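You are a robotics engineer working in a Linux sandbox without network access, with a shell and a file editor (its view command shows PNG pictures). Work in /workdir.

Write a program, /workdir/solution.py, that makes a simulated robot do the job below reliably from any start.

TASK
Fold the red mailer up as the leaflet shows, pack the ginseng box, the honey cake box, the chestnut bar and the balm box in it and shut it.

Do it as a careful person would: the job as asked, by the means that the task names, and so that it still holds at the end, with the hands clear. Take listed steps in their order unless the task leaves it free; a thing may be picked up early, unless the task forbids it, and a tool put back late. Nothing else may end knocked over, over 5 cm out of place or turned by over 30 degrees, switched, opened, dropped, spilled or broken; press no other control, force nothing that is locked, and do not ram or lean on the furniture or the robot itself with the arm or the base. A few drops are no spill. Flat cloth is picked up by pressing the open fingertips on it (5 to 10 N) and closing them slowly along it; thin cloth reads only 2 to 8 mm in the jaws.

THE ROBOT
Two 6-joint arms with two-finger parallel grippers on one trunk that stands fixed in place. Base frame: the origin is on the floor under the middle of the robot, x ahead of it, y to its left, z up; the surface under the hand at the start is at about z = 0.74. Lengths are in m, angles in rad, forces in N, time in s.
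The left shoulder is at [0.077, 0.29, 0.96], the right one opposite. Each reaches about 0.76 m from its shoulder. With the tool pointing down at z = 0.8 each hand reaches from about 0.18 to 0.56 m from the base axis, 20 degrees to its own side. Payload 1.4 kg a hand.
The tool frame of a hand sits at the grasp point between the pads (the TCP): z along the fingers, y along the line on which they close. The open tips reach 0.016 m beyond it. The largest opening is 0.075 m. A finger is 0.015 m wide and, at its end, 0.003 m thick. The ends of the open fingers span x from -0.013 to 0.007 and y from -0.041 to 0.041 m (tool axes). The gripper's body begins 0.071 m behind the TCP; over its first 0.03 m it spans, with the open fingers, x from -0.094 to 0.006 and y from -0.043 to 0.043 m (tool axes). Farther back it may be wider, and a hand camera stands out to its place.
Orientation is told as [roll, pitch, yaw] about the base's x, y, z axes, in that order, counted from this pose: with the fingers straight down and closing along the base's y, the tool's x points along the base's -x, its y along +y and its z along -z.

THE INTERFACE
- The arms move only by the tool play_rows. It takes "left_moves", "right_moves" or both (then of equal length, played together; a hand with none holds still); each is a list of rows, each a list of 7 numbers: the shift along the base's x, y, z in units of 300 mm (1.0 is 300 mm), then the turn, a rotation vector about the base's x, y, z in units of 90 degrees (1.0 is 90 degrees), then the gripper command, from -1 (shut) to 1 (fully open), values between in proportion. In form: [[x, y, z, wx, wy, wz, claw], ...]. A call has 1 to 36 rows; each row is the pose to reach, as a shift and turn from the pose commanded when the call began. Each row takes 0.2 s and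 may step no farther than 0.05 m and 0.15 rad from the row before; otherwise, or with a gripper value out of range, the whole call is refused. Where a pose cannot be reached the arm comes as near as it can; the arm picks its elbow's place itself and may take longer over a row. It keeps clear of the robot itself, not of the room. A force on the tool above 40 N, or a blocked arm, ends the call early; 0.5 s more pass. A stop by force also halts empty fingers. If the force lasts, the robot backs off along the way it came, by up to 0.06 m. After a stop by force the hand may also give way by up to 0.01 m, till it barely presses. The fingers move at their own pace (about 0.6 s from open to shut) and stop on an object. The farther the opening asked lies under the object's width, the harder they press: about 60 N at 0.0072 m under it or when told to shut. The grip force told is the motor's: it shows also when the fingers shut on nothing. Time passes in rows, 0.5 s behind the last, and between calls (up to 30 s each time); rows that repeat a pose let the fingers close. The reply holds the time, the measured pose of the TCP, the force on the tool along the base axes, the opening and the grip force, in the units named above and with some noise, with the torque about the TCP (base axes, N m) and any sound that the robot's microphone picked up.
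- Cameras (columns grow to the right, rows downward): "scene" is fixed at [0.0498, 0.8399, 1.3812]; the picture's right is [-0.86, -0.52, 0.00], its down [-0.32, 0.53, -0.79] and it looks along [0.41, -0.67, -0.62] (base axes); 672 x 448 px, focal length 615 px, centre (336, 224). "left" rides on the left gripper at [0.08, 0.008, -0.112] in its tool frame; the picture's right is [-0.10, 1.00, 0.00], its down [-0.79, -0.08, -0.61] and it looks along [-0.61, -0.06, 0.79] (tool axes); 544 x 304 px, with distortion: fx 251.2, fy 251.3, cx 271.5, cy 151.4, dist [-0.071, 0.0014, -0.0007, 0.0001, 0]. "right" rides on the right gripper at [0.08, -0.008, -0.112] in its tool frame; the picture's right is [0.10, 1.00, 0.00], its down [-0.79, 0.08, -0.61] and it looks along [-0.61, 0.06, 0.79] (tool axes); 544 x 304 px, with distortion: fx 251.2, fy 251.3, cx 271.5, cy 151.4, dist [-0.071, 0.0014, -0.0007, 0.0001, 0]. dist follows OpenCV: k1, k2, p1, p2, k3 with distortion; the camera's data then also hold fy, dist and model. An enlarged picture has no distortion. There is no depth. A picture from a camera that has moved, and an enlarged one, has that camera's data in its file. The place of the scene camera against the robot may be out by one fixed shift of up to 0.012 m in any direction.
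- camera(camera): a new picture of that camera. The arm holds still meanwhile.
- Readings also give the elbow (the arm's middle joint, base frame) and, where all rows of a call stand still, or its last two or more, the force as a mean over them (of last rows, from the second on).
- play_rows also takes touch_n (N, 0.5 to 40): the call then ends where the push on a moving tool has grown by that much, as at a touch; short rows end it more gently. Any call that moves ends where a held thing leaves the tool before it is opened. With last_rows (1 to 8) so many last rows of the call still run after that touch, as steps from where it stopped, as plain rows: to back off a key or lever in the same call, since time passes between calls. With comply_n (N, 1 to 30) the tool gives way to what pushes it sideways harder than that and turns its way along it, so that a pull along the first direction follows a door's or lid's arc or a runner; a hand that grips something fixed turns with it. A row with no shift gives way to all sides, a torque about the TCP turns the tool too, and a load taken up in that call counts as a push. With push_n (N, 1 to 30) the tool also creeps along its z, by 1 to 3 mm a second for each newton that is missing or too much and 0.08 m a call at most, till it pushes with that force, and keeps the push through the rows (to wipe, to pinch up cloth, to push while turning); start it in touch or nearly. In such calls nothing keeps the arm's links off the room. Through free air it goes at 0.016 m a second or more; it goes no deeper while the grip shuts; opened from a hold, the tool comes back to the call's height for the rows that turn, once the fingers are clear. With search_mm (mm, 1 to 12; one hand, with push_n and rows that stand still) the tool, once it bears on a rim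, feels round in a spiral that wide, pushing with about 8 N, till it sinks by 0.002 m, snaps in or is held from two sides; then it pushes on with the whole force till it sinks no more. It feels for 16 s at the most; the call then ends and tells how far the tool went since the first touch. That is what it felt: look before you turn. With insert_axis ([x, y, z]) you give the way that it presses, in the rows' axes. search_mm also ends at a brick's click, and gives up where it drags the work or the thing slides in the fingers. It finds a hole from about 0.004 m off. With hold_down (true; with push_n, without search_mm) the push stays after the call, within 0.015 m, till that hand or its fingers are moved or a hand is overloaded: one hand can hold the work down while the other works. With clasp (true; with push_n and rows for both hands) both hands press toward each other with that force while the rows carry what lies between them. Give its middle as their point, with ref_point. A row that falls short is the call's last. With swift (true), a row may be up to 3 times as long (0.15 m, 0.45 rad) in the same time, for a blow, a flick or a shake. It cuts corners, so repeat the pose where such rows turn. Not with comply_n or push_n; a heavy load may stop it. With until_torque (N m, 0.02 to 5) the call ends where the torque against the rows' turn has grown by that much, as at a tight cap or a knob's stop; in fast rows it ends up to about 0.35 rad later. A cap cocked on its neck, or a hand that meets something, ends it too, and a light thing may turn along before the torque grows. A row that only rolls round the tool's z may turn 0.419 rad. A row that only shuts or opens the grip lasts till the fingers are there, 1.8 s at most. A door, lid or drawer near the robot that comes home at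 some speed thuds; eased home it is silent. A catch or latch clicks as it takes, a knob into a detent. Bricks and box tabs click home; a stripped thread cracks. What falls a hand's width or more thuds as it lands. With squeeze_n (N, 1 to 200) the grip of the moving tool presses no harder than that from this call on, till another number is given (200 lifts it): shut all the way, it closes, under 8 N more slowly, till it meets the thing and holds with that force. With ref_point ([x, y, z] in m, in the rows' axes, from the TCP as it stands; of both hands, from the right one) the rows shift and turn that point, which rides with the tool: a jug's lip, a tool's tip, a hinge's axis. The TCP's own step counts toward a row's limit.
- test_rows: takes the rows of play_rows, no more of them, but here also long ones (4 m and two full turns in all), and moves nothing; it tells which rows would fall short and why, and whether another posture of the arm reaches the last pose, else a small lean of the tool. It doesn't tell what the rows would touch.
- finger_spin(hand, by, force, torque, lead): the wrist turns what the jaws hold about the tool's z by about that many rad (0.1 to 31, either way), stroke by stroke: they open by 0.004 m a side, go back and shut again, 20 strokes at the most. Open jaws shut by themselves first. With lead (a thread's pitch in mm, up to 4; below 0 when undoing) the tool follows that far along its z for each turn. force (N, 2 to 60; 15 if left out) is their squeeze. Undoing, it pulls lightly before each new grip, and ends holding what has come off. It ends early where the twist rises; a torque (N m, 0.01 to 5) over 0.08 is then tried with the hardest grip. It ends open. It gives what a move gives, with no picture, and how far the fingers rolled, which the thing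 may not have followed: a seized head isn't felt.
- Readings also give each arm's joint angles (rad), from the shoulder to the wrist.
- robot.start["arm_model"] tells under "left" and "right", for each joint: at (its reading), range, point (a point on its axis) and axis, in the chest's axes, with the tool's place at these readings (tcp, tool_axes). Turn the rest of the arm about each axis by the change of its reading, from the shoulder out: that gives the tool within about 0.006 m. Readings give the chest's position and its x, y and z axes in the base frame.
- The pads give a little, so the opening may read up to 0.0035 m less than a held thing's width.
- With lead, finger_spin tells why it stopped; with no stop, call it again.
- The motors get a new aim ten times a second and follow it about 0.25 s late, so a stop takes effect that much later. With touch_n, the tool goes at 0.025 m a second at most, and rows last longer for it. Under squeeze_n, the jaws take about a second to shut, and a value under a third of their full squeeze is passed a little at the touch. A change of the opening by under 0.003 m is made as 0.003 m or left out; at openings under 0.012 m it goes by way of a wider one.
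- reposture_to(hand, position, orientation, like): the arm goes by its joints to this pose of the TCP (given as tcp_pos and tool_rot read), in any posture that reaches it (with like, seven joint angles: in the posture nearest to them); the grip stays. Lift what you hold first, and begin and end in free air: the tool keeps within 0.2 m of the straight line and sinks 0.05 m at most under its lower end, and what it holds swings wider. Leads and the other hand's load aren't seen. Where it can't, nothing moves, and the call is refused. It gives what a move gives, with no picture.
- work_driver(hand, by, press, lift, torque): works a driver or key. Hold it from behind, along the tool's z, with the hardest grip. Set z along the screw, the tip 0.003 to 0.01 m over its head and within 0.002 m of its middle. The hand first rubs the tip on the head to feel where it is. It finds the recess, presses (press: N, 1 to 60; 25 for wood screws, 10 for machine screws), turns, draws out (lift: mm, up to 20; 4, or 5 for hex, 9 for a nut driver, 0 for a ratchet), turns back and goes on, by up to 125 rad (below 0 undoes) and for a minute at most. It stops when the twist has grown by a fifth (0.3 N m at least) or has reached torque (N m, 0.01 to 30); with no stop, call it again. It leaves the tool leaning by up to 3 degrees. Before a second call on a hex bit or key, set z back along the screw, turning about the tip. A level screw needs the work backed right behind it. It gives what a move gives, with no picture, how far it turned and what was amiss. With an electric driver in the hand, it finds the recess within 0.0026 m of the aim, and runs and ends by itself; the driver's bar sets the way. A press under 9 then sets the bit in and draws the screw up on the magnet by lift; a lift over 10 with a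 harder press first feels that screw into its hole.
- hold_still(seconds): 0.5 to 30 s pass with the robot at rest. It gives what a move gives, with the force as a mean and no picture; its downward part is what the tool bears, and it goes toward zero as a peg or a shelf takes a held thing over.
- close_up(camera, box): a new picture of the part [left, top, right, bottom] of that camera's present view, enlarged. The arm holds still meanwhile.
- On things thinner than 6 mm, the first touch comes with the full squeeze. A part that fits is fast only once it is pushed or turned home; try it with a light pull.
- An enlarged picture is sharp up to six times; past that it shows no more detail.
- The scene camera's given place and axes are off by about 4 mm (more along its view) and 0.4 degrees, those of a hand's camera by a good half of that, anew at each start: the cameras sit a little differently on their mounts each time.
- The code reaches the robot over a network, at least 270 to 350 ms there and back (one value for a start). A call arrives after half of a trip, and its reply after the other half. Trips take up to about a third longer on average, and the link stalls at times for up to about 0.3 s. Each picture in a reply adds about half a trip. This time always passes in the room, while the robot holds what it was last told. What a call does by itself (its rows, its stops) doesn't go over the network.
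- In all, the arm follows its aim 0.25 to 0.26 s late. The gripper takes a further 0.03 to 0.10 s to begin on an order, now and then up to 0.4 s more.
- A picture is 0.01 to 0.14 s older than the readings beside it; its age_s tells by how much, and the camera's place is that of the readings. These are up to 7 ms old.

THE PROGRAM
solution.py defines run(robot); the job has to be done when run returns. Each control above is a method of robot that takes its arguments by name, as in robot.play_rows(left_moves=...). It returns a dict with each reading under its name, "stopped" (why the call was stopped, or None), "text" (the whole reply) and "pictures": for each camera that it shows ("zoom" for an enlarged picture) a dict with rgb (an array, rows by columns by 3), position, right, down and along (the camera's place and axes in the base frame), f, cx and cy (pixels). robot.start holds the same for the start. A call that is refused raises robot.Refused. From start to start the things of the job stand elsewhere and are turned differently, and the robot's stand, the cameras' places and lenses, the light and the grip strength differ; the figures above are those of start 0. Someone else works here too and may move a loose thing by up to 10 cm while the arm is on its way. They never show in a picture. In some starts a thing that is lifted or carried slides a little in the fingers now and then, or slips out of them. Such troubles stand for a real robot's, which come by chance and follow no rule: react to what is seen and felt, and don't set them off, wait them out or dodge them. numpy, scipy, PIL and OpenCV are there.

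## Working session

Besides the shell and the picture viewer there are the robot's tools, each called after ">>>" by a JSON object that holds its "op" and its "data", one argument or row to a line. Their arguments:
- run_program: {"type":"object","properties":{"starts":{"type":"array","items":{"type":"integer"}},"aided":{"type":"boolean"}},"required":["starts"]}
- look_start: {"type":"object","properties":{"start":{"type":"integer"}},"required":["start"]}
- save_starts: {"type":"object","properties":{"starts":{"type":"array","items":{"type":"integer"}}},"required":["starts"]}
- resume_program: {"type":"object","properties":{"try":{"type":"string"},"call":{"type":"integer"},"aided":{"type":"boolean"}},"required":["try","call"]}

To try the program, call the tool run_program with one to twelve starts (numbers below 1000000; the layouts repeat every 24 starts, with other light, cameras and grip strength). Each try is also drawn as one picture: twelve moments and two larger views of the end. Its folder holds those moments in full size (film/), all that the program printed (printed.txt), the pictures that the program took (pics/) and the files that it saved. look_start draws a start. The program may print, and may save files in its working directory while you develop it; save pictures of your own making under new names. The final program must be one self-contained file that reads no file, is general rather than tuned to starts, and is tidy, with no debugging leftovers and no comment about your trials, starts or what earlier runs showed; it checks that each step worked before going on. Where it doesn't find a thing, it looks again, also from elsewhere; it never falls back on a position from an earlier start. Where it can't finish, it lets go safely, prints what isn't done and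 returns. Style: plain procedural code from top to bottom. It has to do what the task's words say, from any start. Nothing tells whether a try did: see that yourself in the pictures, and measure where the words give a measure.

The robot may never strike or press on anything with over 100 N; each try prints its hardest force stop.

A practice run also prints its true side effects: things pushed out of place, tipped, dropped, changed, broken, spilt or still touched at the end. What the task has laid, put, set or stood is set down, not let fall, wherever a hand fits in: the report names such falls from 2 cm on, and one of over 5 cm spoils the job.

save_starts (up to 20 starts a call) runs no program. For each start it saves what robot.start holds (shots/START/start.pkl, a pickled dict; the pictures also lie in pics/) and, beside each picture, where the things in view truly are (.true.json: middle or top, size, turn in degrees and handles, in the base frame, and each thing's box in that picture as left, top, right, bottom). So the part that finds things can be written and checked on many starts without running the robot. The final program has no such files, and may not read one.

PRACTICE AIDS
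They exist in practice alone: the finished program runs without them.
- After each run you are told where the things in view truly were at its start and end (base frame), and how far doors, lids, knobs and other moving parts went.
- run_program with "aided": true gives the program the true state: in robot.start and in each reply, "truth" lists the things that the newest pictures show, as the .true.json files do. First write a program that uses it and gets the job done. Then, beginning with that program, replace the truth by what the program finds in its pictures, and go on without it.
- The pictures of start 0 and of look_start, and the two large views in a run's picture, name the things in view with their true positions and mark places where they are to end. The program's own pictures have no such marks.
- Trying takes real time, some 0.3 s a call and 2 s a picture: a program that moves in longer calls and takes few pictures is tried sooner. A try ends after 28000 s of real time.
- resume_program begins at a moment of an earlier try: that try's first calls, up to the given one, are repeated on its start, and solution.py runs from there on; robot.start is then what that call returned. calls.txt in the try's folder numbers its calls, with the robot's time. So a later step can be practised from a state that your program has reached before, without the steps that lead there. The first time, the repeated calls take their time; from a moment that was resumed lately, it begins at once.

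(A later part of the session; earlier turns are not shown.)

>>> {"op": "run_program", "data": {
  "starts": [72,76,79,80,81,83,85,88,91,92,93,95],
  "aided": true
}}

```text
start 72: the program ran to its end; ended at 1303 s after 575 calls; force stops 0; side effects: none; picture: runs/059_start72/film.png
truly, at the start (base frame, m): red mailer middle [0.444, -0.078, 0.741], turned 23.0 degrees; ginseng box middle [0.359, 0.316, 0.749], turned -20.0 degrees; red mailer inside top [0.442, -0.074, 0.743], turned 23.0 degrees; honey cake box middle [0.338, 0.445, 0.749], turned 140.0 degrees; chestnut bar middle [0.307, -0.317, 0.748], turned 8.0 degrees; balm box middle [0.469, -0.316, 0.749], turned 74.0 degrees; red mailer tuck flap middle [0.331, 0.186, 0.741], turned to -0.0 degrees (shut 90.0, open 0.0); red mailer lid middle [0.367, 0.101, 0.741], turned to 0.0 degrees (shut 90.0, open 0.0); red mailer left lid wing middle [0.256, 0.055, 0.741], turned to 0.0 degrees (shut 90.0, open 0.0); green lead middle [0.347, -0.575, 0.743]; red mailer back wall middle [0.405, 0.012, 0.741], turned to -0.0 degrees (shut 90.0, open 0.0); red mailer right lid wing middle [0.477, 0.15, 0.741], turned to 0.0 degrees (shut 90.0, open 0.0); red mailer left back ear middle [0.282, -0.042, 0.741], turned to 0.0 degrees (shut 90.0, open 0.0); red plug middle [0.348, -0.641, 0.746], turned -90.0 degrees; red lead middle [0.242, -0.667, 0.743]; green plug middle [0.453, -0.549, 0.746], turned -90.0 degrees
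truly, at the end (base frame, m): red mailer left wall top middle [0.384, 0.117, 0.805], turned to 89.2 degrees (shut 90.0, open 0.0); red mailer right wall top middle [0.366, -0.093, 0.805], turned to 89.8 degrees (shut 90.0, open 0.0); red mailer left outer wall middle [0.384, 0.12, 0.773], turned to 89.6 degrees (shut 90.0, open 0.0); green lead middle [0.347, -0.575, 0.743]; red mailer left inner wall middle [0.384, 0.113, 0.774], turned to 90.2 degrees (shut 90.0, open 0.0); red mailer left lid wing middle [0.383, 0.108, 0.779], turned to 90.2 degrees (shut 90.0, open 0.0); mailer leaflet middle [0.608, 0.391, 0.873], turned -87.0 degrees; red mailer right outer wall middle [0.366, -0.096, 0.773], turned to 89.6 degrees (shut 90.0, open 0.0); green plug middle [0.453, -0.549, 0.746], turned -90.0 degrees; red mailer right inner wall middle [0.366, -0.089, 0.773], turned to 89.5 degrees (shut 90.0, open 0.0); red mailer right lid wing middle [0.367, -0.085, 0.779], turned to 89.6 degrees (shut 90.0, open 0.0); green plug middle [0.453, -0.601, 0.746], turned -90.0 degrees; red plug middle [0.348, -0.641, 0.746], turned -90.0 degrees; red mailer lid middle [0.376, 0.012, 0.802], turned to 91.1 degrees (shut 90.0, open 0.0); red lead middle [0.242, -0.667, 0.743]; red mailer front wall middle [0.308, 0.017, 0.773], turned to 89.3 degrees (shut 90.0, open 0.0)
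truly, parts that move: red mailer tuck flap turns from 90 (shut) to 0 (open) degrees: -0 at the start, -0 to 117.7 on the way, 88.5 at the end; red mailer lid turns from 90 (shut) to 0 (open) degrees: 0 at the start, -7.2 to 91.1 on the way, 91.1 at the end; red mailer left lid wing turns from 90 (shut) to 0 (open) degrees: 0 at the start, 0 to 151.8 on the way, 90.2 at the end; red mailer back wall turns from 90 (shut) to 0 (open) degrees: -0 at the start, -0 to 142 on the way, 90.9 at the end; red mailer right lid wing turns from 90 (shut) to 0 (open) degrees: 0 at the start, -11.1 to 150.7 on the way, 89.6 at the end; red mailer left back ear turns from 90 (shut) to 0 (open) degrees: 0 at the start, -12.7 to 151.9 on the way, 89.6 at the end; red mailer left outer wall turns from 90 (shut) to 0 (open) degrees: 0 at the start, -0.1 to 90.5 on the way, 89.6 at the end; red mailer left wall top turns from 90 (shut) to 0 (open) degrees: 0 at the start, -0.2 to 98.1 on the way, 89.2 at the end

start 76: the program ran to its end; ended at 1105 s after 516 calls; force stops 0; side effects: none; picture: runs/059_start76/film.png
truly, at the start (base frame, m): red mailer middle [0.437, 0.072, 0.741], turned -101.0 degrees; ginseng box middle [0.336, 0.356, 0.749], turned 108.0 degrees; red mailer inside top [0.441, 0.071, 0.743], turned -101.0 degrees; honey cake box middle [0.514, 0.486, 0.749], turned -152.0 degrees; chestnut bar middle [0.524, -0.254, 0.748], turned -3.0 degrees; balm box middle [0.578, -0.348, 0.749], turned 5.0 degrees; red mailer left front ear middle [0.367, 0.222, 0.741], turned to -0.0 degrees (shut 90.0, open 0.0); red mailer front wall middle [0.341, 0.09, 0.741], turned to 0.0 degrees (shut 90.0, open 0.0); red mailer left outer wall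 middle [0.463, 0.209, 0.741], turned to 0.0 degrees (shut 90.0, open 0.0); red mailer left wall top middle [0.469, 0.244, 0.741], turned to 0.0 degrees (shut 90.0, open 0.0); red mailer left inner wall middle [0.475, 0.277, 0.741], turned to 0.0 degrees (shut 90.0, open 0.0); red mailer left back ear middle [0.557, 0.186, 0.741], turned to 0.0 degrees (shut 90.0, open 0.0); red mailer back wall middle [0.533, 0.054, 0.741], turned to -0.0 degrees (shut 90.0, open 0.0); red mailer right front ear middle [0.317, -0.043, 0.741], turned to -0.0 degrees (shut 90.0, open 0.0); green lead middle [0.447, -0.575, 0.743]; red mailer right outer wall middle [0.411, -0.066, 0.741], turned to 0.0 degrees (shut 90.0, open 0.0)
truly, at the end (base frame, m): red mailer left wall top middle [0.386, 0.115, 0.805], turned to 87.4 degrees (shut 90.0, open 0.0); red mailer left outer wall middle [0.386, 0.119, 0.773], turned to 89.6 degrees (shut 90.0, open 0.0); red mailer right wall top middle [0.369, -0.094, 0.805], turned to 88.0 degrees (shut 90.0, open 0.0); red mailer left inner wall middle [0.385, 0.112, 0.774], turned to 91.9 degrees (shut 90.0, open 0.0); red mailer left lid wing middle [0.385, 0.107, 0.779], turned to 90.6 degrees (shut 90.0, open 0.0); red mailer right outer wall middle [0.369, -0.098, 0.773], turned to 89.6 degrees (shut 90.0, open 0.0); red mailer right inner wall middle [0.369, -0.091, 0.774], turned to 91.4 degrees (shut 90.0, open 0.0); red mailer right lid wing middle [0.369, -0.086, 0.779], turned to 89.3 degrees (shut 90.0, open 0.0); green lead middle [0.447, -0.575, 0.743]; red lead middle [0.342, -0.667, 0.743]; red mailer lid middle [0.378, 0.01, 0.802], turned to 91.1 degrees (shut 90.0, open 0.0); red plug middle [0.448, -0.641, 0.746], turned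 -90.0 degrees; red mailer front wall middle [0.311, 0.016, 0.773], turned to 89.3 degrees (shut 90.0, open 0.0); red mailer tuck flap middle [0.314, 0.016, 0.772], turned to 88.5 degrees (shut 90.0, open 0.0); green plug middle [0.553, -0.601, 0.746], turned -90.0 degrees; red mailer back wall middle [0.443, 0.005, 0.773], turned to 90.9 degrees (shut 90.0, open 0.0)
truly, parts that move: red mailer left front ear turns from 90 (shut) to 0 (open) degrees: -0 at the start, -4.4 to 151.4 on the way, 89.6 at the end; red mailer front wall turns from 90 (shut) to 0 (open) degrees: 0 at the start, 0 to 136.9 on the way, 89.3 at the end; red mailer left outer wall turns from 90 (shut) to 0 (open) degrees: 0 at the start, -0.1 to 90.4 on the way, 89.6 at the end; red mailer left wall top turns from 90 (shut) to 0 (open) degrees: 0 at the start, -0.2 to 99.4 on the way, 87.4 at the end; red mailer left inner wall turns from 90 (shut) to 0 (open) degrees: 0 at the start, 0 to 109.4 on the way, 91.9 at the end; red mailer left back ear turns from 90 (shut) to 0 (open) degrees: 0 at the start, -27.8 to 148.7 on the way, 89.6 at the end; red mailer back wall turns from 90 (shut) to 0 (open) degrees: -0 at the start, -0 to 91.2 on the way, 90.9 at the end; red mailer right front ear turns from 90 (shut) to 0 (open) degrees: -0 at the start, -4.4 to 91.6 on the way, 89.6 at the end

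start 79: the program ran to its end; ended at 1162 s after 502 calls; force stops 0; side effects: none; picture: runs/059_start79/film.png
truly, at the start (base frame, m): red mailer middle [0.368, 0.07, 0.741], turned -109.0 degrees; ginseng box middle [0.333, 0.462, 0.749], turned 101.0 degrees; red mailer inside top [0.372, 0.068, 0.743], turned -109.0 degrees; honey cake box middle [0.482, 0.386, 0.749], turned -125.0 degrees; chestnut bar middle [0.478, -0.203, 0.748], turned -138.0 degrees; balm box middle [0.652, -0.196, 0.749], turned -88.0 degrees; red mailer left front ear middle [0.32, 0.229, 0.741], turned to -0.0 degrees (shut 90.0, open 0.0); red mailer left outer wall middle [0.414, 0.202, 0.741], turned to 0.0 degrees (shut 90.0, open 0.0); red mailer left wall top middle [0.425, 0.235, 0.741], turned to 0.0 degrees (shut 90.0, open 0.0); red mailer left inner wall middle [0.436, 0.268, 0.741], turned to 0.0 degrees (shut 90.0, open 0.0); red mailer front wall middle [0.276, 0.101, 0.741], turned to 0.0 degrees (shut 90.0, open 0.0); green lead middle [0.397, -0.525, 0.743]; red lead middle [0.292, -0.617, 0.743]; red plug middle [0.398, -0.591, 0.746], turned -90.0 degrees; red mailer left back ear middle [0.503, 0.166, 0.741], turned to 0.0 degrees (shut 90.0, open 0.0); green plug middle [0.503, -0.499, 0.746], turned -90.0 degrees
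truly, at the end (base frame, m): red mailer middle [0.375, 0.012, 0.741], turned -93.0 degrees; green lead middle [0.397, -0.525, 0.743]; red mailer left wall top middle [0.381, 0.118, 0.805], turned to 89.5 degrees (shut 90.0, open 0.0); red mailer right wall top middle [0.369, -0.093, 0.805], turned to 89.7 degrees (shut 90.0, open 0.0); red mailer left lid wing middle [0.379, 0.109, 0.788], turned to 92.1 degrees (shut 90.0, open 0.0); red mailer left outer wall middle [0.381, 0.121, 0.773], turned to 89.6 degrees (shut 90.0, open 0.0); red mailer right outer wall middle [0.368, -0.096, 0.773], turned to 89.6 degrees (shut 90.0, open 0.0); red mailer right lid wing middle [0.367, -0.084, 0.788], turned to 90.9 degrees (shut 90.0, open 0.0); green plug middle [0.503, -0.499, 0.746], turned -90.0 degrees; red plug middle [0.398, -0.591, 0.746], turned -90.0 degrees; red lead middle [0.292, -0.617, 0.743]; green plug middle [0.503, -0.551, 0.746], turned -90.0 degrees; red plug middle [0.398, -0.643, 0.746], turned -90.0 degrees; red mailer tuck flap middle [0.312, 0.016, 0.79], turned to 94.5 degrees (shut 90.0, open 0.0); red mailer lid middle [0.377, 0.012, 0.811], turned to 84.3 degrees (shut 90.0, open 0.0); red mailer front wall middle [0.308, 0.016, 0.773], turned to 89.7 degrees (shut 90.0, open 0.0)
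truly, parts that move: red mailer left front ear turns from 90 (shut) to 0 (open) degrees: -0 at the start, -9.2 to 151.9 on the way, 89.6 at the end; red mailer left outer wall turns from 90 (shut) to 0 (open) degrees: 0 at the start, -0.1 to 90.4 on the way, 89.6 at the end; red mailer left wall top turns from 90 (shut) to 0 (open) degrees: 0 at the start, -0.1 to 99.5 on the way, 89.5 at the end; red mailer left inner wall turns from 90 (shut) to 0 (open) degrees: 0 at the start, 0 to 104.3 on the way, 89.8 at the end; red mailer front wall turns from 90 (shut) to 0 (open) degrees: 0 at the start, 0 to 139.3 on the way, 89.7 at the end; red mailer left back ear turns from 90 (shut) to 0 (open) degrees: 0 at the start, -24.9 to 150.5 on the way, 89.6 at the end; red mailer right inner wall turns from 90 (shut) to 0 (open) degrees: 0 at the start, 0 to 107.1 on the way, 89.7 at the end; red mailer right wall top turns from 90 (shut) to 0 (open) degrees: 0 at the start, -0.1 to 99.3 on the way, 89.7 at the end

start 80: the program ran to its end; ended at 1181 s after 522 calls; force stops 0; side effects: none; picture: runs/059_start80/film.png
truly, at the start (base frame, m): red mailer middle [0.316, 0.038, 0.741], turned -99.0 degrees; ginseng box middle [0.409, 0.498, 0.749], turned 3.0 degrees; red mailer inside top [0.32, 0.037, 0.743], turned -99.0 degrees; honey cake box middle [0.459, 0.327, 0.749], turned 115.0 degrees; chestnut bar middle [0.42, -0.255, 0.748], turned -152.0 degrees; balm box middle [0.544, -0.379, 0.749], turned 41.0 degrees; red mailer right outer wall middle [0.295, -0.101, 0.741], turned to 0.0 degrees (shut 90.0, open 0.0); red mailer right wall top middle [0.29, -0.135, 0.741], turned to 0.0 degrees (shut 90.0, open 0.0); red mailer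 right back ear middle [0.391, -0.11, 0.741], turned to 0.0 degrees (shut 90.0, open 0.0); red mailer right inner wall middle [0.284, -0.169, 0.741], turned to 0.0 degrees (shut 90.0, open 0.0); red mailer right front ear middle [0.2, -0.081, 0.741], turned to -0.0 degrees (shut 90.0, open 0.0); red mailer back wall middle [0.413, 0.023, 0.741], turned to -0.0 degrees (shut 90.0, open 0.0); red mailer right lid wing middle [0.492, -0.111, 0.741], turned to 0.0 degrees (shut 90.0, open 0.0); red mailer front wall middle [0.219, 0.053, 0.741], turned to 0.0 degrees (shut 90.0, open 0.0); red mailer lid middle [0.508, 0.008, 0.741], turned to -0.0 degrees (shut 90.0, open 0.0); red mailer left outer wall middle [0.337, 0.176, 0.741], turned to 0.0 degrees (shut 90.0, open 0.0)
truly, at the end (base frame, m): red mailer left wall top middle [0.381, 0.116, 0.805], turned to 84.9 degrees (shut 90.0, open 0.0); red mailer right wall top middle [0.362, -0.093, 0.805], turned to 90.0 degrees (shut 90.0, open 0.0); green lead middle [0.347, -0.575, 0.743]; red mailer left outer wall middle [0.381, 0.12, 0.773], turned to 89.6 degrees (shut 90.0, open 0.0); red mailer left inner wall middle [0.38, 0.112, 0.774], turned to 94.4 degrees (shut 90.0, open 0.0); red mailer left lid wing middle [0.38, 0.108, 0.779], turned to 89.9 degrees (shut 90.0, open 0.0); red mailer right outer wall middle [0.362, -0.097, 0.773], turned to 89.6 degrees (shut 90.0, open 0.0); green plug middle [0.453, -0.549, 0.746], turned -90.0 degrees; red mailer right inner wall middle [0.362, -0.09, 0.773], turned to 89.4 degrees (shut 90.0, open 0.0); red mailer right lid wing middle [0.363, -0.085, 0.779], turned to 90.3 degrees (shut 90.0, open 0.0); mailer leaflet middle [0.632, 0.425, 0.873], turned -90.0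 degrees; red plug middle [0.348, -0.641, 0.746], turned -90.0 degrees; green plug middle [0.453, -0.601, 0.746], turned -90.0 degrees; red lead middle [0.242, -0.667, 0.743]; red mailer lid middle [0.372, 0.011, 0.802], turned to 91.1 degrees (shut 90.0, open 0.0); red mailer front wall middle [0.305, 0.017, 0.773], turned to 89.3 degrees (shut 90.0, open 0.0)
truly, parts that move: red mailer right outer wall turns from 90 (shut) to 0 (open) degrees: 0 at the start, 0 to 90.4 on the way, 89.6 at the end; red mailer right wall top turns from 90 (shut) to 0 (open) degrees: 0 at the start, -0.1 to 99.4 on the way, 90 at the end; red mailer right back ear turns from 90 (shut) to 0 (open) degrees: 0 at the start, -24.7 to 151.9 on the way, 89.6 at the end; red mailer right inner wall turns from 90 (shut) to 0 (open) degrees: 0 at the start, 0 to 107.3 on the way, 89.4 at the end; red mailer right front ear turns from 90 (shut) to 0 (open) degrees: -0 at the start, -3.8 to 152.1 on the way, 89.6 at the end; red mailer back wall turns from 90 (shut) to 0 (open) degrees: -0 at the start, -0 to 91.2 on the way, 91 at the end; red mailer right lid wing turns from 90 (shut) to 0 (open) degrees: 0 at the start, -10.8 to 152 on the way, 90.3 at the end; red mailer front wall turns from 90 (shut) to 0 (open) degrees: 0 at the start, 0 to 136.5 on the way, 89.3 at the end

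start 81: the program ran to its end; ended at 1572 s after 694 calls; force stops 0; side effects: none; picture: runs/059_start81/film.png
truly, at the start (base frame, m): red mailer middle [0.415, -0.005, 0.741], turned -101.0 degrees; ginseng box middle [0.297, 0.29, 0.749], turned 129.0 degrees; red mailer inside top [0.419, -0.006, 0.743], turned -101.0 degrees; honey cake box middle [0.5, 0.316, 0.749], turned 163.0 degrees; chestnut bar middle [0.397, -0.38, 0.748], turned -159.0 degrees; balm box middle [0.519, -0.28, 0.749], turned -86.0 degrees; red mailer left front ear middle [0.345, 0.145, 0.741], turned to -0.0 degrees (shut 90.0, open 0.0); red mailer left wall top middle [0.448, 0.166, 0.741], turned to 0.0 degrees (shut 90.0, open 0.0); red mailer left outer wall middle [0.441, 0.132, 0.741], turned to 0.0 degrees (shut 90.0, open 0.0); red mailer left inner wall middle [0.454, 0.2, 0.741], turned to 0.0 degrees (shut 90.0, open 0.0); red mailer right front ear middle [0.295, -0.12, 0.741], turned to -0.0 degrees (shut 90.0, open 0.0); red mailer front wall middle [0.319, 0.013, 0.741], turned to 0.0 degrees (shut 90.0, open 0.0); red mailer right outer wall middle [0.389, -0.143, 0.741], turned to 0.0 degrees (shut 90.0, open 0.0); red mailer right wall top middle [0.382, -0.177, 0.741], turned to 0.0 degrees (shut 90.0, open 0.0); red mailer left back ear middle [0.535, 0.109, 0.741], turned to 0.0 degrees (shut 90.0, open 0.0); red mailer right inner wall middle [0.376, -0.211, 0.741], turned to 0.0 degrees (shut 90.0, open 0.0)
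truly, at the end (base frame, m): red mailer middle [0.384, -0.033, 0.741], turned -118.0 degrees; ginseng box middle [0.417, 0.018, 0.752], turned 151.0 degrees; red mailer inside top [0.388, -0.035, 0.743], turned -118.0 degrees; honey cake box middle [0.393, -0.03, 0.752], turned 154.0 degrees; chestnut bar middle [0.357, -0.096, 0.751], turned 154.0 degrees; balm box middle [0.374, -0.059, 0.763], turned 154.0 degrees; red mailer right lid wing middle [0.349, -0.125, 0.848], turned to 88.8 degrees (shut 90.0, open 0.0); red mailer right wall top middle [0.335, -0.126, 0.804], turned to 90.6 degrees (shut 90.0, open 0.0); red mailer right back ear middle [0.368, -0.143, 0.772], turned to 89.6 degrees (shut 90.0, open 0.0); red mailer right outer wall middle [0.334, -0.129, 0.773], turned to 89.6 degrees (shut 90.0, open 0.0); red mailer right inner wall middle [0.337, -0.123, 0.773], turned to 88.8 degrees (shut 90.0, open 0.0); red mailer tuck flap middle [0.36, -0.02, 0.925], turned to 35.9 degrees (shut 90.0, open 0.0); red mailer lid middle [0.414, -0.049, 0.86], turned to 32.9 degrees (shut 90.0, open 0.0); red mailer left front ear middle [0.402, 0.077, 0.771], turned to 89.6 degrees (shut 90.0, open 0.0); red mailer left lid wing middle [0.441, 0.046, 0.848], turned to 90.7 degrees (shut 90.0, open 0.0); red mailer left wall top middle [0.434, 0.06, 0.805], turned to 88.1 degrees (shut 90.0, open 0.0)
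truly, parts that move: red mailer left front ear turns from 90 (shut) to 0 (open) degrees: -0 at the start, -4.1 to 91.3 on the way, 89.6 at the end; red mailer left wall top turns from 90 (shut) to 0 (open) degrees: 0 at the start, 0 to 99.3 on the way, 88.1 at the end; red mailer left outer wall turns from 90 (shut) to 0 (open) degrees: 0 at the start, -0.1 to 90.4 on the way, 89.6 at the end; red mailer left inner wall turns from 90 (shut) to 0 (open) degrees: 0 at the start, 0 to 109.8 on the way, 91.2 at the end; red mailer right front ear turns from 90 (shut) to 0 (open) degrees: -0 at the start, -4.1 to 152.5 on the way, 89.6 at the end; red mailer front wall turns from 90 (shut) to 0 (open) degrees: 0 at the start, 0 to 136.7 on the way, 90.6 at the end; red mailer right outer wall turns from 90 (shut) to 0 (open) degrees: 0 at the start, 0 to 90.4 on the way, 89.6 at the end; red mailer right wall top turns from 90 (shut) to 0 (open) degrees: 0 at the start, 0 to 99.5 on the way, 90.6 at the end

start 83: the program ran to its end; ended at 1157 s after 521 calls; force stops 0; side effects: none; picture: runs/059_start83/film.png
truly, at the start (base frame, m): red mailer middle [0.357, 0.045, 0.741], turned -99.0 degrees; ginseng box middle [0.255, 0.469, 0.749], turned -37.0 degrees; red mailer inside top [0.361, 0.044, 0.743], turned -99.0 degrees; honey cake box middle [0.356, 0.359, 0.749], turned 47.0 degrees; chestnut bar middle [0.302, -0.294, 0.748], turned 62.0 degrees; balm box middle [0.413, -0.261, 0.749], turned 11.0 degrees; red mailer right outer wall middle [0.334, -0.093, 0.741], turned to 0.0 degrees (shut 90.0, open 0.0); red mailer right wall top middle [0.328, -0.128, 0.741], turned to 0.0 degrees (shut 90.0, open 0.0); red mailer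 left front ear middle [0.284, 0.194, 0.741], turned to -0.0 degrees (shut 90.0, open 0.0); red mailer left wall top middle [0.386, 0.217, 0.741], turned to 0.0 degrees (shut 90.0, open 0.0); red mailer right inner wall middle [0.323, -0.161, 0.741], turned to 0.0 degrees (shut 90.0, open 0.0); red mailer left inner wall middle [0.391, 0.251, 0.741], turned to 0.0 degrees (shut 90.0, open 0.0); red mailer left outer wall middle [0.38, 0.183, 0.741], turned to 0.0 degrees (shut 90.0, open 0.0); red mailer right front ear middle [0.239, -0.072, 0.741], turned to -0.0 degrees (shut 90.0, open 0.0); red mailer right back ear middle [0.43, -0.104, 0.741], turned to 0.0 degrees (shut 90.0, open 0.0); red mailer front wall middle [0.26, 0.061, 0.741], turned to 0.0 degrees (shut 90.0, open 0.0)
truly, at the end (base frame, m): red mailer left wall top middle [0.394, 0.115, 0.805], turned to 89.6 degrees (shut 90.0, open 0.0); green lead middle [0.347, -0.575, 0.743]; red mailer right wall top middle [0.367, -0.094, 0.805], turned to 89.3 degrees (shut 90.0, open 0.0); red mailer left outer wall middle [0.395, 0.118, 0.773], turned to 89.6 degrees (shut 90.0, open 0.0); red mailer left lid wing middle [0.393, 0.107, 0.779], turned to 89.7 degrees (shut 90.0, open 0.0); red mailer left inner wall middle [0.394, 0.111, 0.774], turned to 89.8 degrees (shut 90.0, open 0.0); green plug middle [0.453, -0.549, 0.746], turned -90.0 degrees; red mailer right outer wall middle [0.367, -0.097, 0.773], turned to 89.6 degrees (shut 90.0, open 0.0); red mailer right inner wall middle [0.368, -0.09, 0.774], turned to 90.1 degrees (shut 90.0, open 0.0); red mailer right lid wing middle [0.368, -0.085, 0.779], turned to 91.3 degrees (shut 90.0, open 0.0); mailer leaflet middle [0.625, 0.423, 0.873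], turned -89.0 degrees; green plug middle [0.453, -0.601, 0.746], turned -90.0 degrees; red plug middle [0.348, -0.641, 0.746], turned -90.0 degrees; red lead middle [0.242, -0.667, 0.743]; red mailer front wall middle [0.314, 0.019, 0.773], turned to 89.3 degrees (shut 90.0, open 0.0); red mailer tuck flap middle [0.317, 0.019, 0.772], turned to 88.6 degrees (shut 90.0, open 0.0)
truly, parts that move: red mailer right outer wall turns from 90 (shut) to 0 (open) degrees: 0 at the start, 0 to 90.4 on the way, 89.6 at the end; red mailer right wall top turns from 90 (shut) to 0 (open) degrees: 0 at the start, -0.1 to 99.3 on the way, 89.3 at the end; red mailer left front ear turns from 90 (shut) to 0 (open) degrees: -0 at the start, -6.8 to 153.5 on the way, 89.6 at the end; red mailer left wall top turns from 90 (shut) to 0 (open) degrees: 0 at the start, -0.1 to 98.9 on the way, 89.6 at the end; red mailer right inner wall turns from 90 (shut) to 0 (open) degrees: 0 at the start, 0 to 106 on the way, 90.1 at the end; red mailer left inner wall turns from 90 (shut) to 0 (open) degrees: 0 at the start, 0 to 109.7 on the way, 89.8 at the end; red mailer left outer wall turns from 90 (shut) to 0 (open) degrees: 0 at the start, -0.1 to 90.4 on the way, 89.6 at the end; red mailer right front ear turns from 90 (shut) to 0 (open) degrees: -0 at the start, -6.8 to 154.6 on the way, 89.6 at the end

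start 85: the program ran to its end; ended at 1109 s after 505 calls; force stops 0; side effects: none; picture: runs/059_start85/film.png
truly, at the start (base frame, m): red mailer middle [0.409, -0.024, 0.741], turned -96.0 degrees; ginseng box middle [0.357, 0.38, 0.749], turned 17.0 degrees; red mailer inside top [0.412, -0.024, 0.743], turned -96.0 degrees; honey cake box middle [0.482, 0.359, 0.749], turned -44.0 degrees; chestnut bar middle [0.397, -0.418, 0.748], turned -82.0 degrees; balm box middle [0.484, -0.366, 0.749], turned -136.0 degrees; red mailer right outer wall middle [0.394, -0.163, 0.741], turned to 0.0 degrees (shut 90.0, open 0.0); red mailer right wall top middle [0.391, -0.198, 0.741], turned to 0.0 degrees (shut 90.0, open 0.0); red mailer right front ear middle [0.299, -0.148, 0.741], turned to -0.0 degrees (shut 90.0, open 0.0); red mailer right inner wall middle [0.387, -0.232, 0.741], turned to 0.0 degrees (shut 90.0, open 0.0); red mailer right back ear middle [0.491, -0.168, 0.741], turned to 0.0 degrees (shut 90.0, open 0.0); red mailer front wall middle [0.311, -0.014, 0.741], turned to 0.0 degrees (shut 90.0, open 0.0); red mailer back wall middle [0.506, -0.034, 0.741], turned to -0.0 degrees (shut 90.0, open 0.0); red mailer left front ear middle [0.326, 0.12, 0.741], turned to -0.0 degrees (shut 90.0, open 0.0); red mailer right lid wing middle [0.591, -0.164, 0.741], turned to 0.0 degrees (shut 90.0, open 0.0); red mailer left outer wall middle [0.423, 0.115, 0.741], turned to 0.0 degrees (shut 90.0, open 0.0)
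truly, at the end (base frame, m): red mailer right wall top middle [0.366, -0.113, 0.805], turned to 88.6 degrees (shut 90.0, open 0.0); red mailer right outer wall middle [0.366, -0.116, 0.773], turned to 89.6 degrees (shut 90.0, open 0.0); red mailer left wall top middle [0.392, 0.096, 0.805], turned to 88.0 degrees (shut 90.0, open 0.0); red mailer right inner wall middle [0.367, -0.109, 0.774], turned to 90.7 degrees (shut 90.0, open 0.0); red mailer right lid wing middle [0.367, -0.105, 0.779], turned to 90.2 degrees (shut 90.0, open 0.0); red mailer left outer wall middle [0.393, 0.099, 0.773], turned to 89.6 degrees (shut 90.0, open 0.0); red mailer left lid wing middle [0.391, 0.088, 0.779], turned to 89.1 degrees (shut 90.0, open 0.0); red mailer left inner wall middle [0.392, 0.092, 0.774], turned to 91.3 degrees (shut 90.0, open 0.0); green lead middle [0.397, -0.625, 0.743]; green plug middle [0.503, -0.599, 0.746], turned -90.0 degrees; mailer leaflet middle [0.671, 0.385, 0.873], turned -93.0 degrees; red mailer lid middle [0.38, -0.009, 0.802], turned to 90.9 degrees (shut 90.0, open 0.0); red mailer front wall middle [0.313, 0.0, 0.773], turned to 89.2 degrees (shut 90.0, open 0.0); red mailer tuck flap middle [0.316, -0.001, 0.772], turned to 88.7 degrees (shut 90.0, open 0.0); red plug middle [0.398, -0.691, 0.746], turned -90.0 degrees; red mailer back wall middle [0.445, -0.017, 0.773], turned to 91.1 degrees (shut 90.0, open 0.0)
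truly, parts that move: red mailer right outer wall turns from 90 (shut) to 0 (open) degrees: 0 at the start, 0 to 90.4 on the way, 89.6 at the end; red mailer right wall top turns from 90 (shut) to 0 (open) degrees: 0 at the start, -0.1 to 99.5 on the way, 88.6 at the end; red mailer right front ear turns from 90 (shut) to 0 (open) degrees: -0 at the start, -1.9 to 152.4 on the way, 89.6 at the end; red mailer right inner wall turns from 90 (shut) to 0 (open) degrees: 0 at the start, 0 to 110.3 on the way, 90.7 at the end; red mailer right back ear turns from 90 (shut) to 0 (open) degrees: 0 at the start, -22.9 to 152.4 on the way, 89.6 at the end; red mailer front wall turns from 90 (shut) to 0 (open) degrees: 0 at the start, 0 to 135.3 on the way, 89.2 at the end; red mailer back wall turns from 90 (shut) to 0 (open) degrees: -0 at the start, -0 to 145.8 on the way, 91.1 at the end; red mailer left front ear turns from 90 (shut) to 0 (open) degrees: -0 at the start, -2 to 150.4 on the way, 89.6 at the end

start 88: the program ran to its end; ended at 1222 s after 559 calls; force stops 0; side effects: none; picture: runs/059_start88/film.png
truly, at the start (base frame, m): red mailer middle [0.4, -0.083, 0.741], turned -106.0 degrees; ginseng box middle [0.523, 0.196, 0.749], turned 108.0 degrees; red mailer inside top [0.404, -0.084, 0.743], turned -106.0 degrees; honey cake box middle [0.329, 0.297, 0.749], turned -70.0 degrees; chestnut bar middle [0.352, -0.452, 0.748], turned 134.0 degrees; balm box middle [0.618, -0.332, 0.749], turned -4.0 degrees; red mailer right outer wall middle [0.362, -0.217, 0.741], turned to 0.0 degrees (shut 90.0, open 0.0); red mailer right wall top middle [0.353, -0.251, 0.741], turned to 0.0 degrees (shut 90.0, open 0.0); red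 mailer right inner wall middle [0.343, -0.284, 0.741], turned to 0.0 degrees (shut 90.0, open 0.0); red mailer right back ear middle [0.457, -0.239, 0.741], turned to 0.0 degrees (shut 90.0, open 0.0); red mailer right front ear middle [0.27, -0.186, 0.741], turned to -0.0 degrees (shut 90.0, open 0.0); red mailer left front ear middle [0.343, 0.073, 0.741], turned to -0.0 degrees (shut 90.0, open 0.0); red mailer front wall middle [0.306, -0.056, 0.741], turned to 0.0 degrees (shut 90.0, open 0.0); red mailer back wall middle [0.494, -0.109, 0.741], turned to -0.0 degrees (shut 90.0, open 0.0); red mailer right lid wing middle [0.556, -0.252, 0.741], turned to 0.0 degrees (shut 90.0, open 0.0); red mailer left outer wall middle [0.438, 0.052, 0.741], turned to 0.0 degrees (shut 90.0, open 0.0)
truly, at the end (base frame, m): red mailer left wall top middle [0.383, 0.114, 0.805], turned to 89.3 degrees (shut 90.0, open 0.0); red mailer right wall top middle [0.37, -0.096, 0.805], turned to 89.8 degrees (shut 90.0, open 0.0); red mailer left outer wall middle [0.383, 0.118, 0.773], turned to 89.6 degrees (shut 90.0, open 0.0); red mailer left inner wall middle [0.383, 0.111, 0.774], turned to 90.1 degrees (shut 90.0, open 0.0); red mailer left lid wing middle [0.382, 0.106, 0.779], turned to 90.0 degrees (shut 90.0, open 0.0); red mailer right outer wall middle [0.37, -0.099, 0.773], turned to 89.6 degrees (shut 90.0, open 0.0); red mailer right inner wall middle [0.37, -0.092, 0.773], turned to 89.5 degrees (shut 90.0, open 0.0); red mailer right lid wing middle [0.37, -0.086, 0.779], turned to 92.2 degrees (shut 90.0, open 0.0); red mailer lid middle [0.377, 0.009, 0.802], turned to 91.1 degrees (shut 90.0, open 0.0); red mailer front wall middle [0.31, 0.014, 0.773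], turned to 89.3 degrees (shut 90.0, open 0.0); red mailer tuck flap middle [0.313, 0.013, 0.772], turned to 88.5 degrees (shut 90.0, open 0.0); green lead middle [0.397, -0.675, 0.743]; mailer leaflet middle [0.692, 0.306, 0.873], turned -88.0 degrees; green plug middle [0.503, -0.649, 0.746], turned -90.0 degrees; red mailer back wall middle [0.442, 0.005, 0.773], turned to 91.0 degrees (shut 90.0, open 0.0)
truly, parts that move: red mailer right outer wall turns from 90 (shut) to 0 (open) degrees: 0 at the start, 0 to 90.4 on the way, 89.6 at the end; red mailer right wall top turns from 90 (shut) to 0 (open) degrees: 0 at the start, -0.1 to 90.3 on the way, 89.8 at the end; red mailer right inner wall turns from 90 (shut) to 0 (open) degrees: 0 at the start, 0 to 89.5 on the way, 89.5 at the end; red mailer right back ear turns from 90 (shut) to 0 (open) degrees: 0 at the start, -12.7 to 150.9 on the way, 89.6 at the end; red mailer right front ear turns from 90 (shut) to 0 (open) degrees: -0 at the start, -5.9 to 90.1 on the way, 89.6 at the end; red mailer left front ear turns from 90 (shut) to 0 (open) degrees: -0 at the start, -5.9 to 150.8 on the way, 89.6 at the end; red mailer front wall turns from 90 (shut) to 0 (open) degrees: 0 at the start, -0.3 to 137.7 on the way, 89.3 at the end; red mailer back wall turns from 90 (shut) to 0 (open) degrees: -0 at the start, -0 to 142 on the way, 91 at the end

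start 91: the program ran to its end; ended at 1458 s after 643 calls; force stops 0; side effects: none; picture: runs/059_start91/film.png
truly, at the start (base frame, m): red mailer middle [0.399, 0.034, 0.741], turned -106.0 degrees; ginseng box middle [0.438, 0.355, 0.749], turned 163.0 degrees; red mailer inside top [0.402, 0.033, 0.743], turned -106.0 degrees; honey cake box middle [0.377, 0.483, 0.749], turned 61.0 degrees; chestnut bar middle [0.383, -0.37, 0.748], turned -20.0 degrees; balm box middle [0.575, -0.296, 0.749], turned 93.0 degrees; red mailer left front ear middle [0.342, 0.19, 0.741], turned to -0.0 degrees (shut 90.0, open 0.0); red mailer right front ear middle [0.269, -0.07, 0.741], turned to -0.0 degrees (shut 90.0, open 0.0); red mailer front wall middle [0.304, 0.06, 0.741], turned to 0.0 degrees (shut 90.0, open 0.0); red mailer right outer wall middle [0.361, -0.101, 0.741], turned to 0.0 degrees (shut 90.0, open 0.0); red mailer right wall top middle [0.352, -0.134, 0.741], turned to 0.0 degrees (shut 90.0, open 0.0); red mailer right inner wall middle [0.343, -0.167, 0.741], turned to 0.0 degrees (shut 90.0, open 0.0); red mailer left outer wall middle [0.436, 0.169, 0.741], turned to 0.0 degrees (shut 90.0, open 0.0); red mailer left wall top middle [0.445, 0.203, 0.741], turned to 0.0 degrees (shut 90.0, open 0.0); red mailer left inner wall middle [0.455, 0.236, 0.741], turned to 0.0 degrees (shut 90.0, open 0.0); red mailer right back ear middle [0.456, -0.122, 0.741], turned to 0.0 degrees (shut 90.0, open 0.0)
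truly, at the end (base frame, m): red mailer middle [0.403, -0.01, 0.741], turned -112.0 degrees; ginseng box middle [0.432, 0.048, 0.752], turned 157.0 degrees; red mailer inside top [0.407, -0.012, 0.743], turned -112.0 degrees; honey cake box middle [0.415, 0.003, 0.752], turned -24.0 degrees; chestnut bar middle [0.379, -0.077, 0.751], turned -22.0 degrees; balm box middle [0.402, -0.038, 0.752], turned 156.0 degrees; red mailer right lid wing middle [0.379, -0.107, 0.852], turned to 85.7 degrees (shut 90.0, open 0.0); red mailer right wall top middle [0.363, -0.108, 0.804], turned to 92.8 degrees (shut 90.0, open 0.0); red mailer right outer wall middle [0.362, -0.111, 0.773], turned to 89.6 degrees (shut 90.0, open 0.0); red mailer right inner wall middle [0.365, -0.104, 0.773], turned to 86.6 degrees (shut 90.0, open 0.0); red mailer left lid wing middle [0.454, 0.075, 0.852], turned to 88.8 degrees (shut 90.0, open 0.0); red mailer left front ear middle [0.41, 0.101, 0.771], turned to 89.6 degrees (shut 90.0, open 0.0); red mailer left wall top middle [0.443, 0.087, 0.805], turned to 88.8 degrees (shut 90.0, open 0.0); mailer leaflet middle [0.635, 0.382, 0.873], turned -87.0 degrees; red mailer left outer wall middle [0.445, 0.09, 0.773], turned to 89.6 degrees (shut 90.0, open 0.0); green lead middle [0.397, -0.625, 0.743]
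truly, parts that move: red mailer left front ear turns from 90 (shut) to 0 (open) degrees: -0 at the start, -8.3 to 150.4 on the way, 89.6 at the end; red mailer right front ear turns from 90 (shut) to 0 (open) degrees: -0 at the start, -8.3 to 91.6 on the way, 89.6 at the end; red mailer front wall turns from 90 (shut) to 0 (open) degrees: 0 at the start, 0 to 138.9 on the way, 90.6 at the end; red mailer right outer wall turns from 90 (shut) to 0 (open) degrees: 0 at the start, 0 to 90.4 on the way, 89.6 at the end; red mailer right wall top turns from 90 (shut) to 0 (open) degrees: 0 at the start, -0.1 to 92.8 on the way, 92.8 at the end; red mailer right inner wall turns from 90 (shut) to 0 (open) degrees: 0 at the start, 0 to 99.4 on the way, 86.6 at the end; red mailer left outer wall turns from 90 (shut) to 0 (open) degrees: 0 at the start, -0.1 to 90.4 on the way, 89.6 at the end; red mailer left wall top turns from 90 (shut) to 0 (open) degrees: 0 at the start, -0.1 to 99.3 on the way, 88.8 at the end

start 92: the program ran to its end; ended at 1225 s after 541 calls; force stops 0; side effects: none; picture: runs/059_start92/film.png
truly, at the start (base frame, m): red mailer middle [0.408, 0.043, 0.741], turned -106.0 degrees; ginseng box middle [0.347, 0.351, 0.749], turned 80.0 degrees; red mailer inside top [0.412, 0.042, 0.743], turned -106.0 degrees; honey cake box middle [0.468, 0.516, 0.749], turned -122.0 degrees; chestnut bar middle [0.498, -0.319, 0.748], turned 132.0 degrees; balm box middle [0.276, -0.256, 0.749], turned -83.0 degrees; red mailer right wall top middle [0.359, -0.124, 0.741], turned to 0.0 degrees (shut 90.0, open 0.0); red mailer right outer wall middle [0.369, -0.091, 0.741], turned to 0.0 degrees (shut 90.0, open 0.0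); red mailer right inner wall middle [0.349, -0.157, 0.741], turned to 0.0 degrees (shut 90.0, open 0.0); red mailer right front ear middle [0.277, -0.059, 0.741], turned to -0.0 degrees (shut 90.0, open 0.0); red mailer right back ear middle [0.463, -0.113, 0.741], turned to 0.0 degrees (shut 90.0, open 0.0); red mailer front wall middle [0.314, 0.071, 0.741], turned to 0.0 degrees (shut 90.0, open 0.0); red mailer back wall middle [0.502, 0.016, 0.741], turned to -0.0 degrees (shut 90.0, open 0.0); red mailer right lid wing middle [0.562, -0.127, 0.741], turned to 0.0 degrees (shut 90.0, open 0.0); red mailer lid middle [0.595, -0.011, 0.741], turned to -0.0 degrees (shut 90.0, open 0.0); red mailer left front ear middle [0.353, 0.2, 0.741], turned to -0.0 degrees (shut 90.0, open 0.0)
truly, at the end (base frame, m): green lead middle [0.347, -0.525, 0.743]; red mailer left wall top middle [0.387, 0.11, 0.805], turned to 87.8 degrees (shut 90.0, open 0.0); green plug middle [0.453, -0.499, 0.746], turned -90.0 degrees; red mailer right wall top middle [0.368, -0.1, 0.805], turned to 89.2 degrees (shut 90.0, open 0.0); red mailer left outer wall middle [0.387, 0.113, 0.773], turned to 89.6 degrees (shut 90.0, open 0.0); red plug middle [0.348, -0.591, 0.746], turned -90.0 degrees; red mailer left lid wing middle [0.386, 0.102, 0.779], turned to 89.7 degrees (shut 90.0, open 0.0); red mailer left inner wall middle [0.387, 0.106, 0.774], turned to 91.5 degrees (shut 90.0, open 0.0); green plug middle [0.453, -0.551, 0.746], turned -90.0 degrees; red mailer right outer wall middle [0.367, -0.103, 0.773], turned to 89.6 degrees (shut 90.0, open 0.0); red mailer right inner wall middle [0.368, -0.096, 0.774], turned to 90.1 degrees (shut 90.0, open 0.0); red mailer right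 lid wing middle [0.368, -0.092, 0.779], turned to 89.1 degrees (shut 90.0, open 0.0); red lead middle [0.242, -0.617, 0.743]; red plug middle [0.348, -0.643, 0.746], turned -90.0 degrees; mailer leaflet middle [0.63, 0.479, 0.873], turned -91.0 degrees; red mailer lid middle [0.378, 0.005, 0.802], turned to 91.0 degrees (shut 90.0, open 0.0)
truly, parts that move: red mailer right wall top turns from 90 (shut) to 0 (open) degrees: 0 at the start, -0.1 to 89.6 on the way, 89.2 at the end; red mailer right outer wall turns from 90 (shut) to 0 (open) degrees: 0 at the start, 0 to 90.4 on the way, 89.6 at the end; red mailer right inner wall turns from 90 (shut) to 0 (open) degrees: 0 at the start, 0 to 108.8 on the way, 90.1 at the end; red mailer right front ear turns from 90 (shut) to 0 (open) degrees: -0 at the start, -10.7 to 153.9 on the way, 89.6 at the end; red mailer right back ear turns from 90 (shut) to 0 (open) degrees: 0 at the start, -22.2 to 149.4 on the way, 89.6 at the end; red mailer front wall turns from 90 (shut) to 0 (open) degrees: 0 at the start, 0 to 140 on the way, 89.3 at the end; red mailer back wall turns from 90 (shut) to 0 (open) degrees: -0 at the start, -0 to 91.2 on the way, 91.1 at the end; red mailer right lid wing turns from 90 (shut) to 0 (open) degrees: 0 at the start, -10.2 to 149.5 on the way, 89.1 at the end

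start 93: the program ran to its end; ended at 1268 s after 563 calls; force stops 1, the hardest at 40 N; side effects: none; picture: runs/059_start93/film.png
truly, at the start (base frame, m): red mailer middle [0.476, -0.199, 0.741], turned -114.0 degrees; ginseng box middle [0.427, 0.235, 0.749], turned 92.0 degrees; red mailer inside top [0.48, -0.201, 0.743], turned -114.0 degrees; honey cake box middle [0.43, 0.117, 0.749], turned 77.0 degrees; chestnut bar middle [0.3, -0.512, 0.748], turned -127.0 degrees; balm box middle [0.609, -0.532, 0.749], turned -45.0 degrees; red mailer left front ear middle [0.444, -0.036, 0.741], turned to -0.0 degrees (shut 90.0, open 0.0); red mailer front wall middle [0.387, -0.159, 0.741], turned to 0.0 degrees (shut 90.0, open 0.0); red mailer right inner wall middle [0.39, -0.39, 0.741], turned to 0.0 degrees (shut 90.0, open 0.0); red mailer left outer wall middle [0.534, -0.072, 0.741], turned to 0.0 degrees (shut 90.0, open 0.0); red mailer left wall top middle [0.549, -0.04, 0.741], turned to 0.0 degrees (shut 90.0, open 0.0); red mailer left inner wall middle [0.563, -0.009, 0.741], turned to 0.0 degrees (shut 90.0, open 0.0); red mailer right wall top middle [0.404, -0.358, 0.741], turned to 0.0 degrees (shut 90.0, open 0.0); red mailer right front ear middle [0.332, -0.282, 0.741], turned to -0.0 degrees (shut 90.0, open 0.0); green lead middle [0.397, -0.725, 0.743]; red mailer right outer wall middle [0.418, -0.327, 0.741], turned to 0.0 degrees (shut 90.0, open 0.0)
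truly, at the end (base frame, m): red mailer left wall top middle [0.383, 0.115, 0.805], turned to 87.5 degrees (shut 90.0, open 0.0); red mailer right wall top middle [0.367, -0.094, 0.805], turned to 89.3 degrees (shut 90.0, open 0.0); red mailer left outer wall middle [0.383, 0.119, 0.773], turned to 89.6 degrees (shut 90.0, open 0.0); red mailer left inner wall middle [0.383, 0.112, 0.774], turned to 91.9 degrees (shut 90.0, open 0.0); red mailer left lid wing middle [0.382, 0.107, 0.779], turned to 91.1 degrees (shut 90.0, open 0.0); red mailer right outer wall middle [0.367, -0.098, 0.773], turned to 89.6 degrees (shut 90.0, open 0.0); red mailer right inner wall middle [0.368, -0.091, 0.774], turned to 90.0 degrees (shut 90.0, open 0.0); red mailer right lid wing middle [0.368, -0.086, 0.779], turned to 89.4 degrees (shut 90.0, open 0.0); red mailer lid middle [0.376, 0.011, 0.802], turned to 91.2 degrees (shut 90.0, open 0.0); red mailer front wall middle [0.308, 0.016, 0.773], turned to 89.3 degrees (shut 90.0, open 0.0); red mailer tuck flap middle [0.311, 0.015, 0.772], turned to 88.4 degrees (shut 90.0, open 0.0); mailer leaflet middle [0.691, 0.25, 0.873], turned -90.0 degrees; red mailer back wall middle [0.441, 0.006, 0.773], turned to 90.8 degrees (shut 90.0, open 0.0); green lead middle [0.397, -0.725, 0.743]
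truly, parts that move: red mailer left front ear turns from 90 (shut) to 0 (open) degrees: -0 at the start, -5.7 to 151 on the way, 89.6 at the end; red mailer front wall turns from 90 (shut) to 0 (open) degrees: 0 at the start, -0.1 to 137.6 on the way, 89.3 at the end; red mailer right inner wall turns from 90 (shut) to 0 (open) degrees: 0 at the start, 0 to 105.3 on the way, 90 at the end; red mailer left outer wall turns from 90 (shut) to 0 (open) degrees: 0 at the start, -0.1 to 90.4 on the way, 89.6 at the end; red mailer left wall top turns from 90 (shut) to 0 (open) degrees: 0 at the start, -0.1 to 99.5 on the way, 87.5 at the end; red mailer left inner wall turns from 90 (shut) to 0 (open) degrees: 0 at the start, 0 to 110.2 on the way, 91.9 at the end; red mailer right wall top turns from 90 (shut) to 0 (open) degrees: 0 at the start, -0.1 to 99.2 on the way, 89.3 at the end; red mailer right front ear turns from 90 (shut) to 0 (open) degrees: -0 at the start, -5.7 to 153.4 on the way, 89.6 at the end

start 95: the program ran to its end; ended at 1170 s after 525 calls; force stops 0; side effects: none; picture: runs/059_start95/film.png
truly, at the start (base frame, m): red mailer middle [0.379, -0.133, 0.741], turned -90.0 degrees; ginseng box middle [0.355, 0.356, 0.749], turned 90.0 degrees; red mailer inside top [0.383, -0.133, 0.743], turned -90.0 degrees; honey cake box middle [0.354, 0.199, 0.749], turned -59.0 degrees; chestnut bar middle [0.264, -0.462, 0.748], turned 177.0 degrees; balm box middle [0.574, -0.396, 0.749], turned -15.0 degrees; red mailer left inner wall middle [0.38, 0.077, 0.741], turned to 0.0 degrees (shut 90.0, open 0.0); red mailer left wall top middle [0.38, 0.042, 0.741], turned to 0.0 degrees (shut 90.0, open 0.0); red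 mailer left front ear middle [0.283, 0.002, 0.741], turned to -0.0 degrees (shut 90.0, open 0.0); red mailer left outer wall middle [0.379, 0.007, 0.741], turned to 0.0 degrees (shut 90.0, open 0.0); red mailer left back ear middle [0.476, 0.002, 0.741], turned to 0.0 degrees (shut 90.0, open 0.0); red mailer right front ear middle [0.283, -0.267, 0.741], turned to -0.0 degrees (shut 90.0, open 0.0); red mailer right outer wall middle [0.379, -0.273, 0.741], turned to 0.0 degrees (shut 90.0, open 0.0); red mailer right wall top middle [0.379, -0.307, 0.741], turned to 0.0 degrees (shut 90.0, open 0.0); red mailer front wall middle [0.282, -0.132, 0.741], turned to 0.0 degrees (shut 90.0, open 0.0); red mailer right inner wall middle [0.379, -0.342, 0.741], turned to 0.0 degrees (shut 90.0, open 0.0)
truly, at the end (base frame, m): red mailer left wall top middle [0.386, 0.116, 0.805], turned to 84.9 degrees (shut 90.0, open 0.0); red mailer right wall top middle [0.372, -0.094, 0.805], turned to 89.7 degrees (shut 90.0, open 0.0); red mailer left outer wall middle [0.386, 0.119, 0.773], turned to 89.6 degrees (shut 90.0, open 0.0); red mailer left inner wall middle [0.385, 0.112, 0.774], turned to 94.4 degrees (shut 90.0, open 0.0); red mailer left lid wing middle [0.385, 0.108, 0.779], turned to 89.1 degrees (shut 90.0, open 0.0); red mailer right outer wall middle [0.372, -0.098, 0.773], turned to 89.6 degrees (shut 90.0, open 0.0); red mailer right inner wall middle [0.372, -0.09, 0.774], turned to 89.7 degrees (shut 90.0, open 0.0); red mailer right lid wing middle [0.372, -0.086, 0.779], turned to 90.3 degrees (shut 90.0, open 0.0); mailer leaflet middle [0.629, 0.327, 0.873], turned -89.0 degrees; green lead middle [0.347, -0.675, 0.743]; red mailer lid middle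 [0.379, 0.011, 0.802], turned to 91.1 degrees (shut 90.0, open 0.0); green plug middle [0.453, -0.649, 0.746], turned -90.0 degrees; red mailer front wall middle [0.312, 0.015, 0.773], turned to 89.3 degrees (shut 90.0, open 0.0); red mailer tuck flap middle [0.315, 0.015, 0.772], turned to 88.5 degrees (shut 90.0, open 0.0); red mailer back wall middle [0.445, 0.007, 0.773], turned to 91.0 degrees (shut 90.0, open 0.0); green plug middle [0.453, -0.701, 0.746], turned -90.0 degrees
truly, parts that move: red mailer left inner wall turns from 90 (shut) to 0 (open) degrees: 0 at the start, -0.3 to 109.8 on the way, 94.4 at the end; red mailer left wall top turns from 90 (shut) to 0 (open) degrees: 0 at the start, -0.2 to 98.4 on the way, 84.9 at the end; red mailer left front ear turns from 90 (shut) to 0 (open) degrees: -0 at the start, -2.1 to 151 on the way, 89.6 at the end; red mailer left outer wall turns from 90 (shut) to 0 (open) degrees: 0 at the start, -0.1 to 90.4 on the way, 89.6 at the end; red mailer left back ear turns from 90 (shut) to 0 (open) degrees: 0 at the start, -23.3 to 150.7 on the way, 89.6 at the end; red mailer right front ear turns from 90 (shut) to 0 (open) degrees: -0 at the start, -1.3 to 151.9 on the way, 89.6 at the end; red mailer right outer wall turns from 90 (shut) to 0 (open) degrees: 0 at the start, 0 to 90.4 on the way, 89.6 at the end; red mailer right wall top turns from 90 (shut) to 0 (open) degrees: 0 at the start, -0.2 to 90.2 on the way, 89.7 at the end
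```

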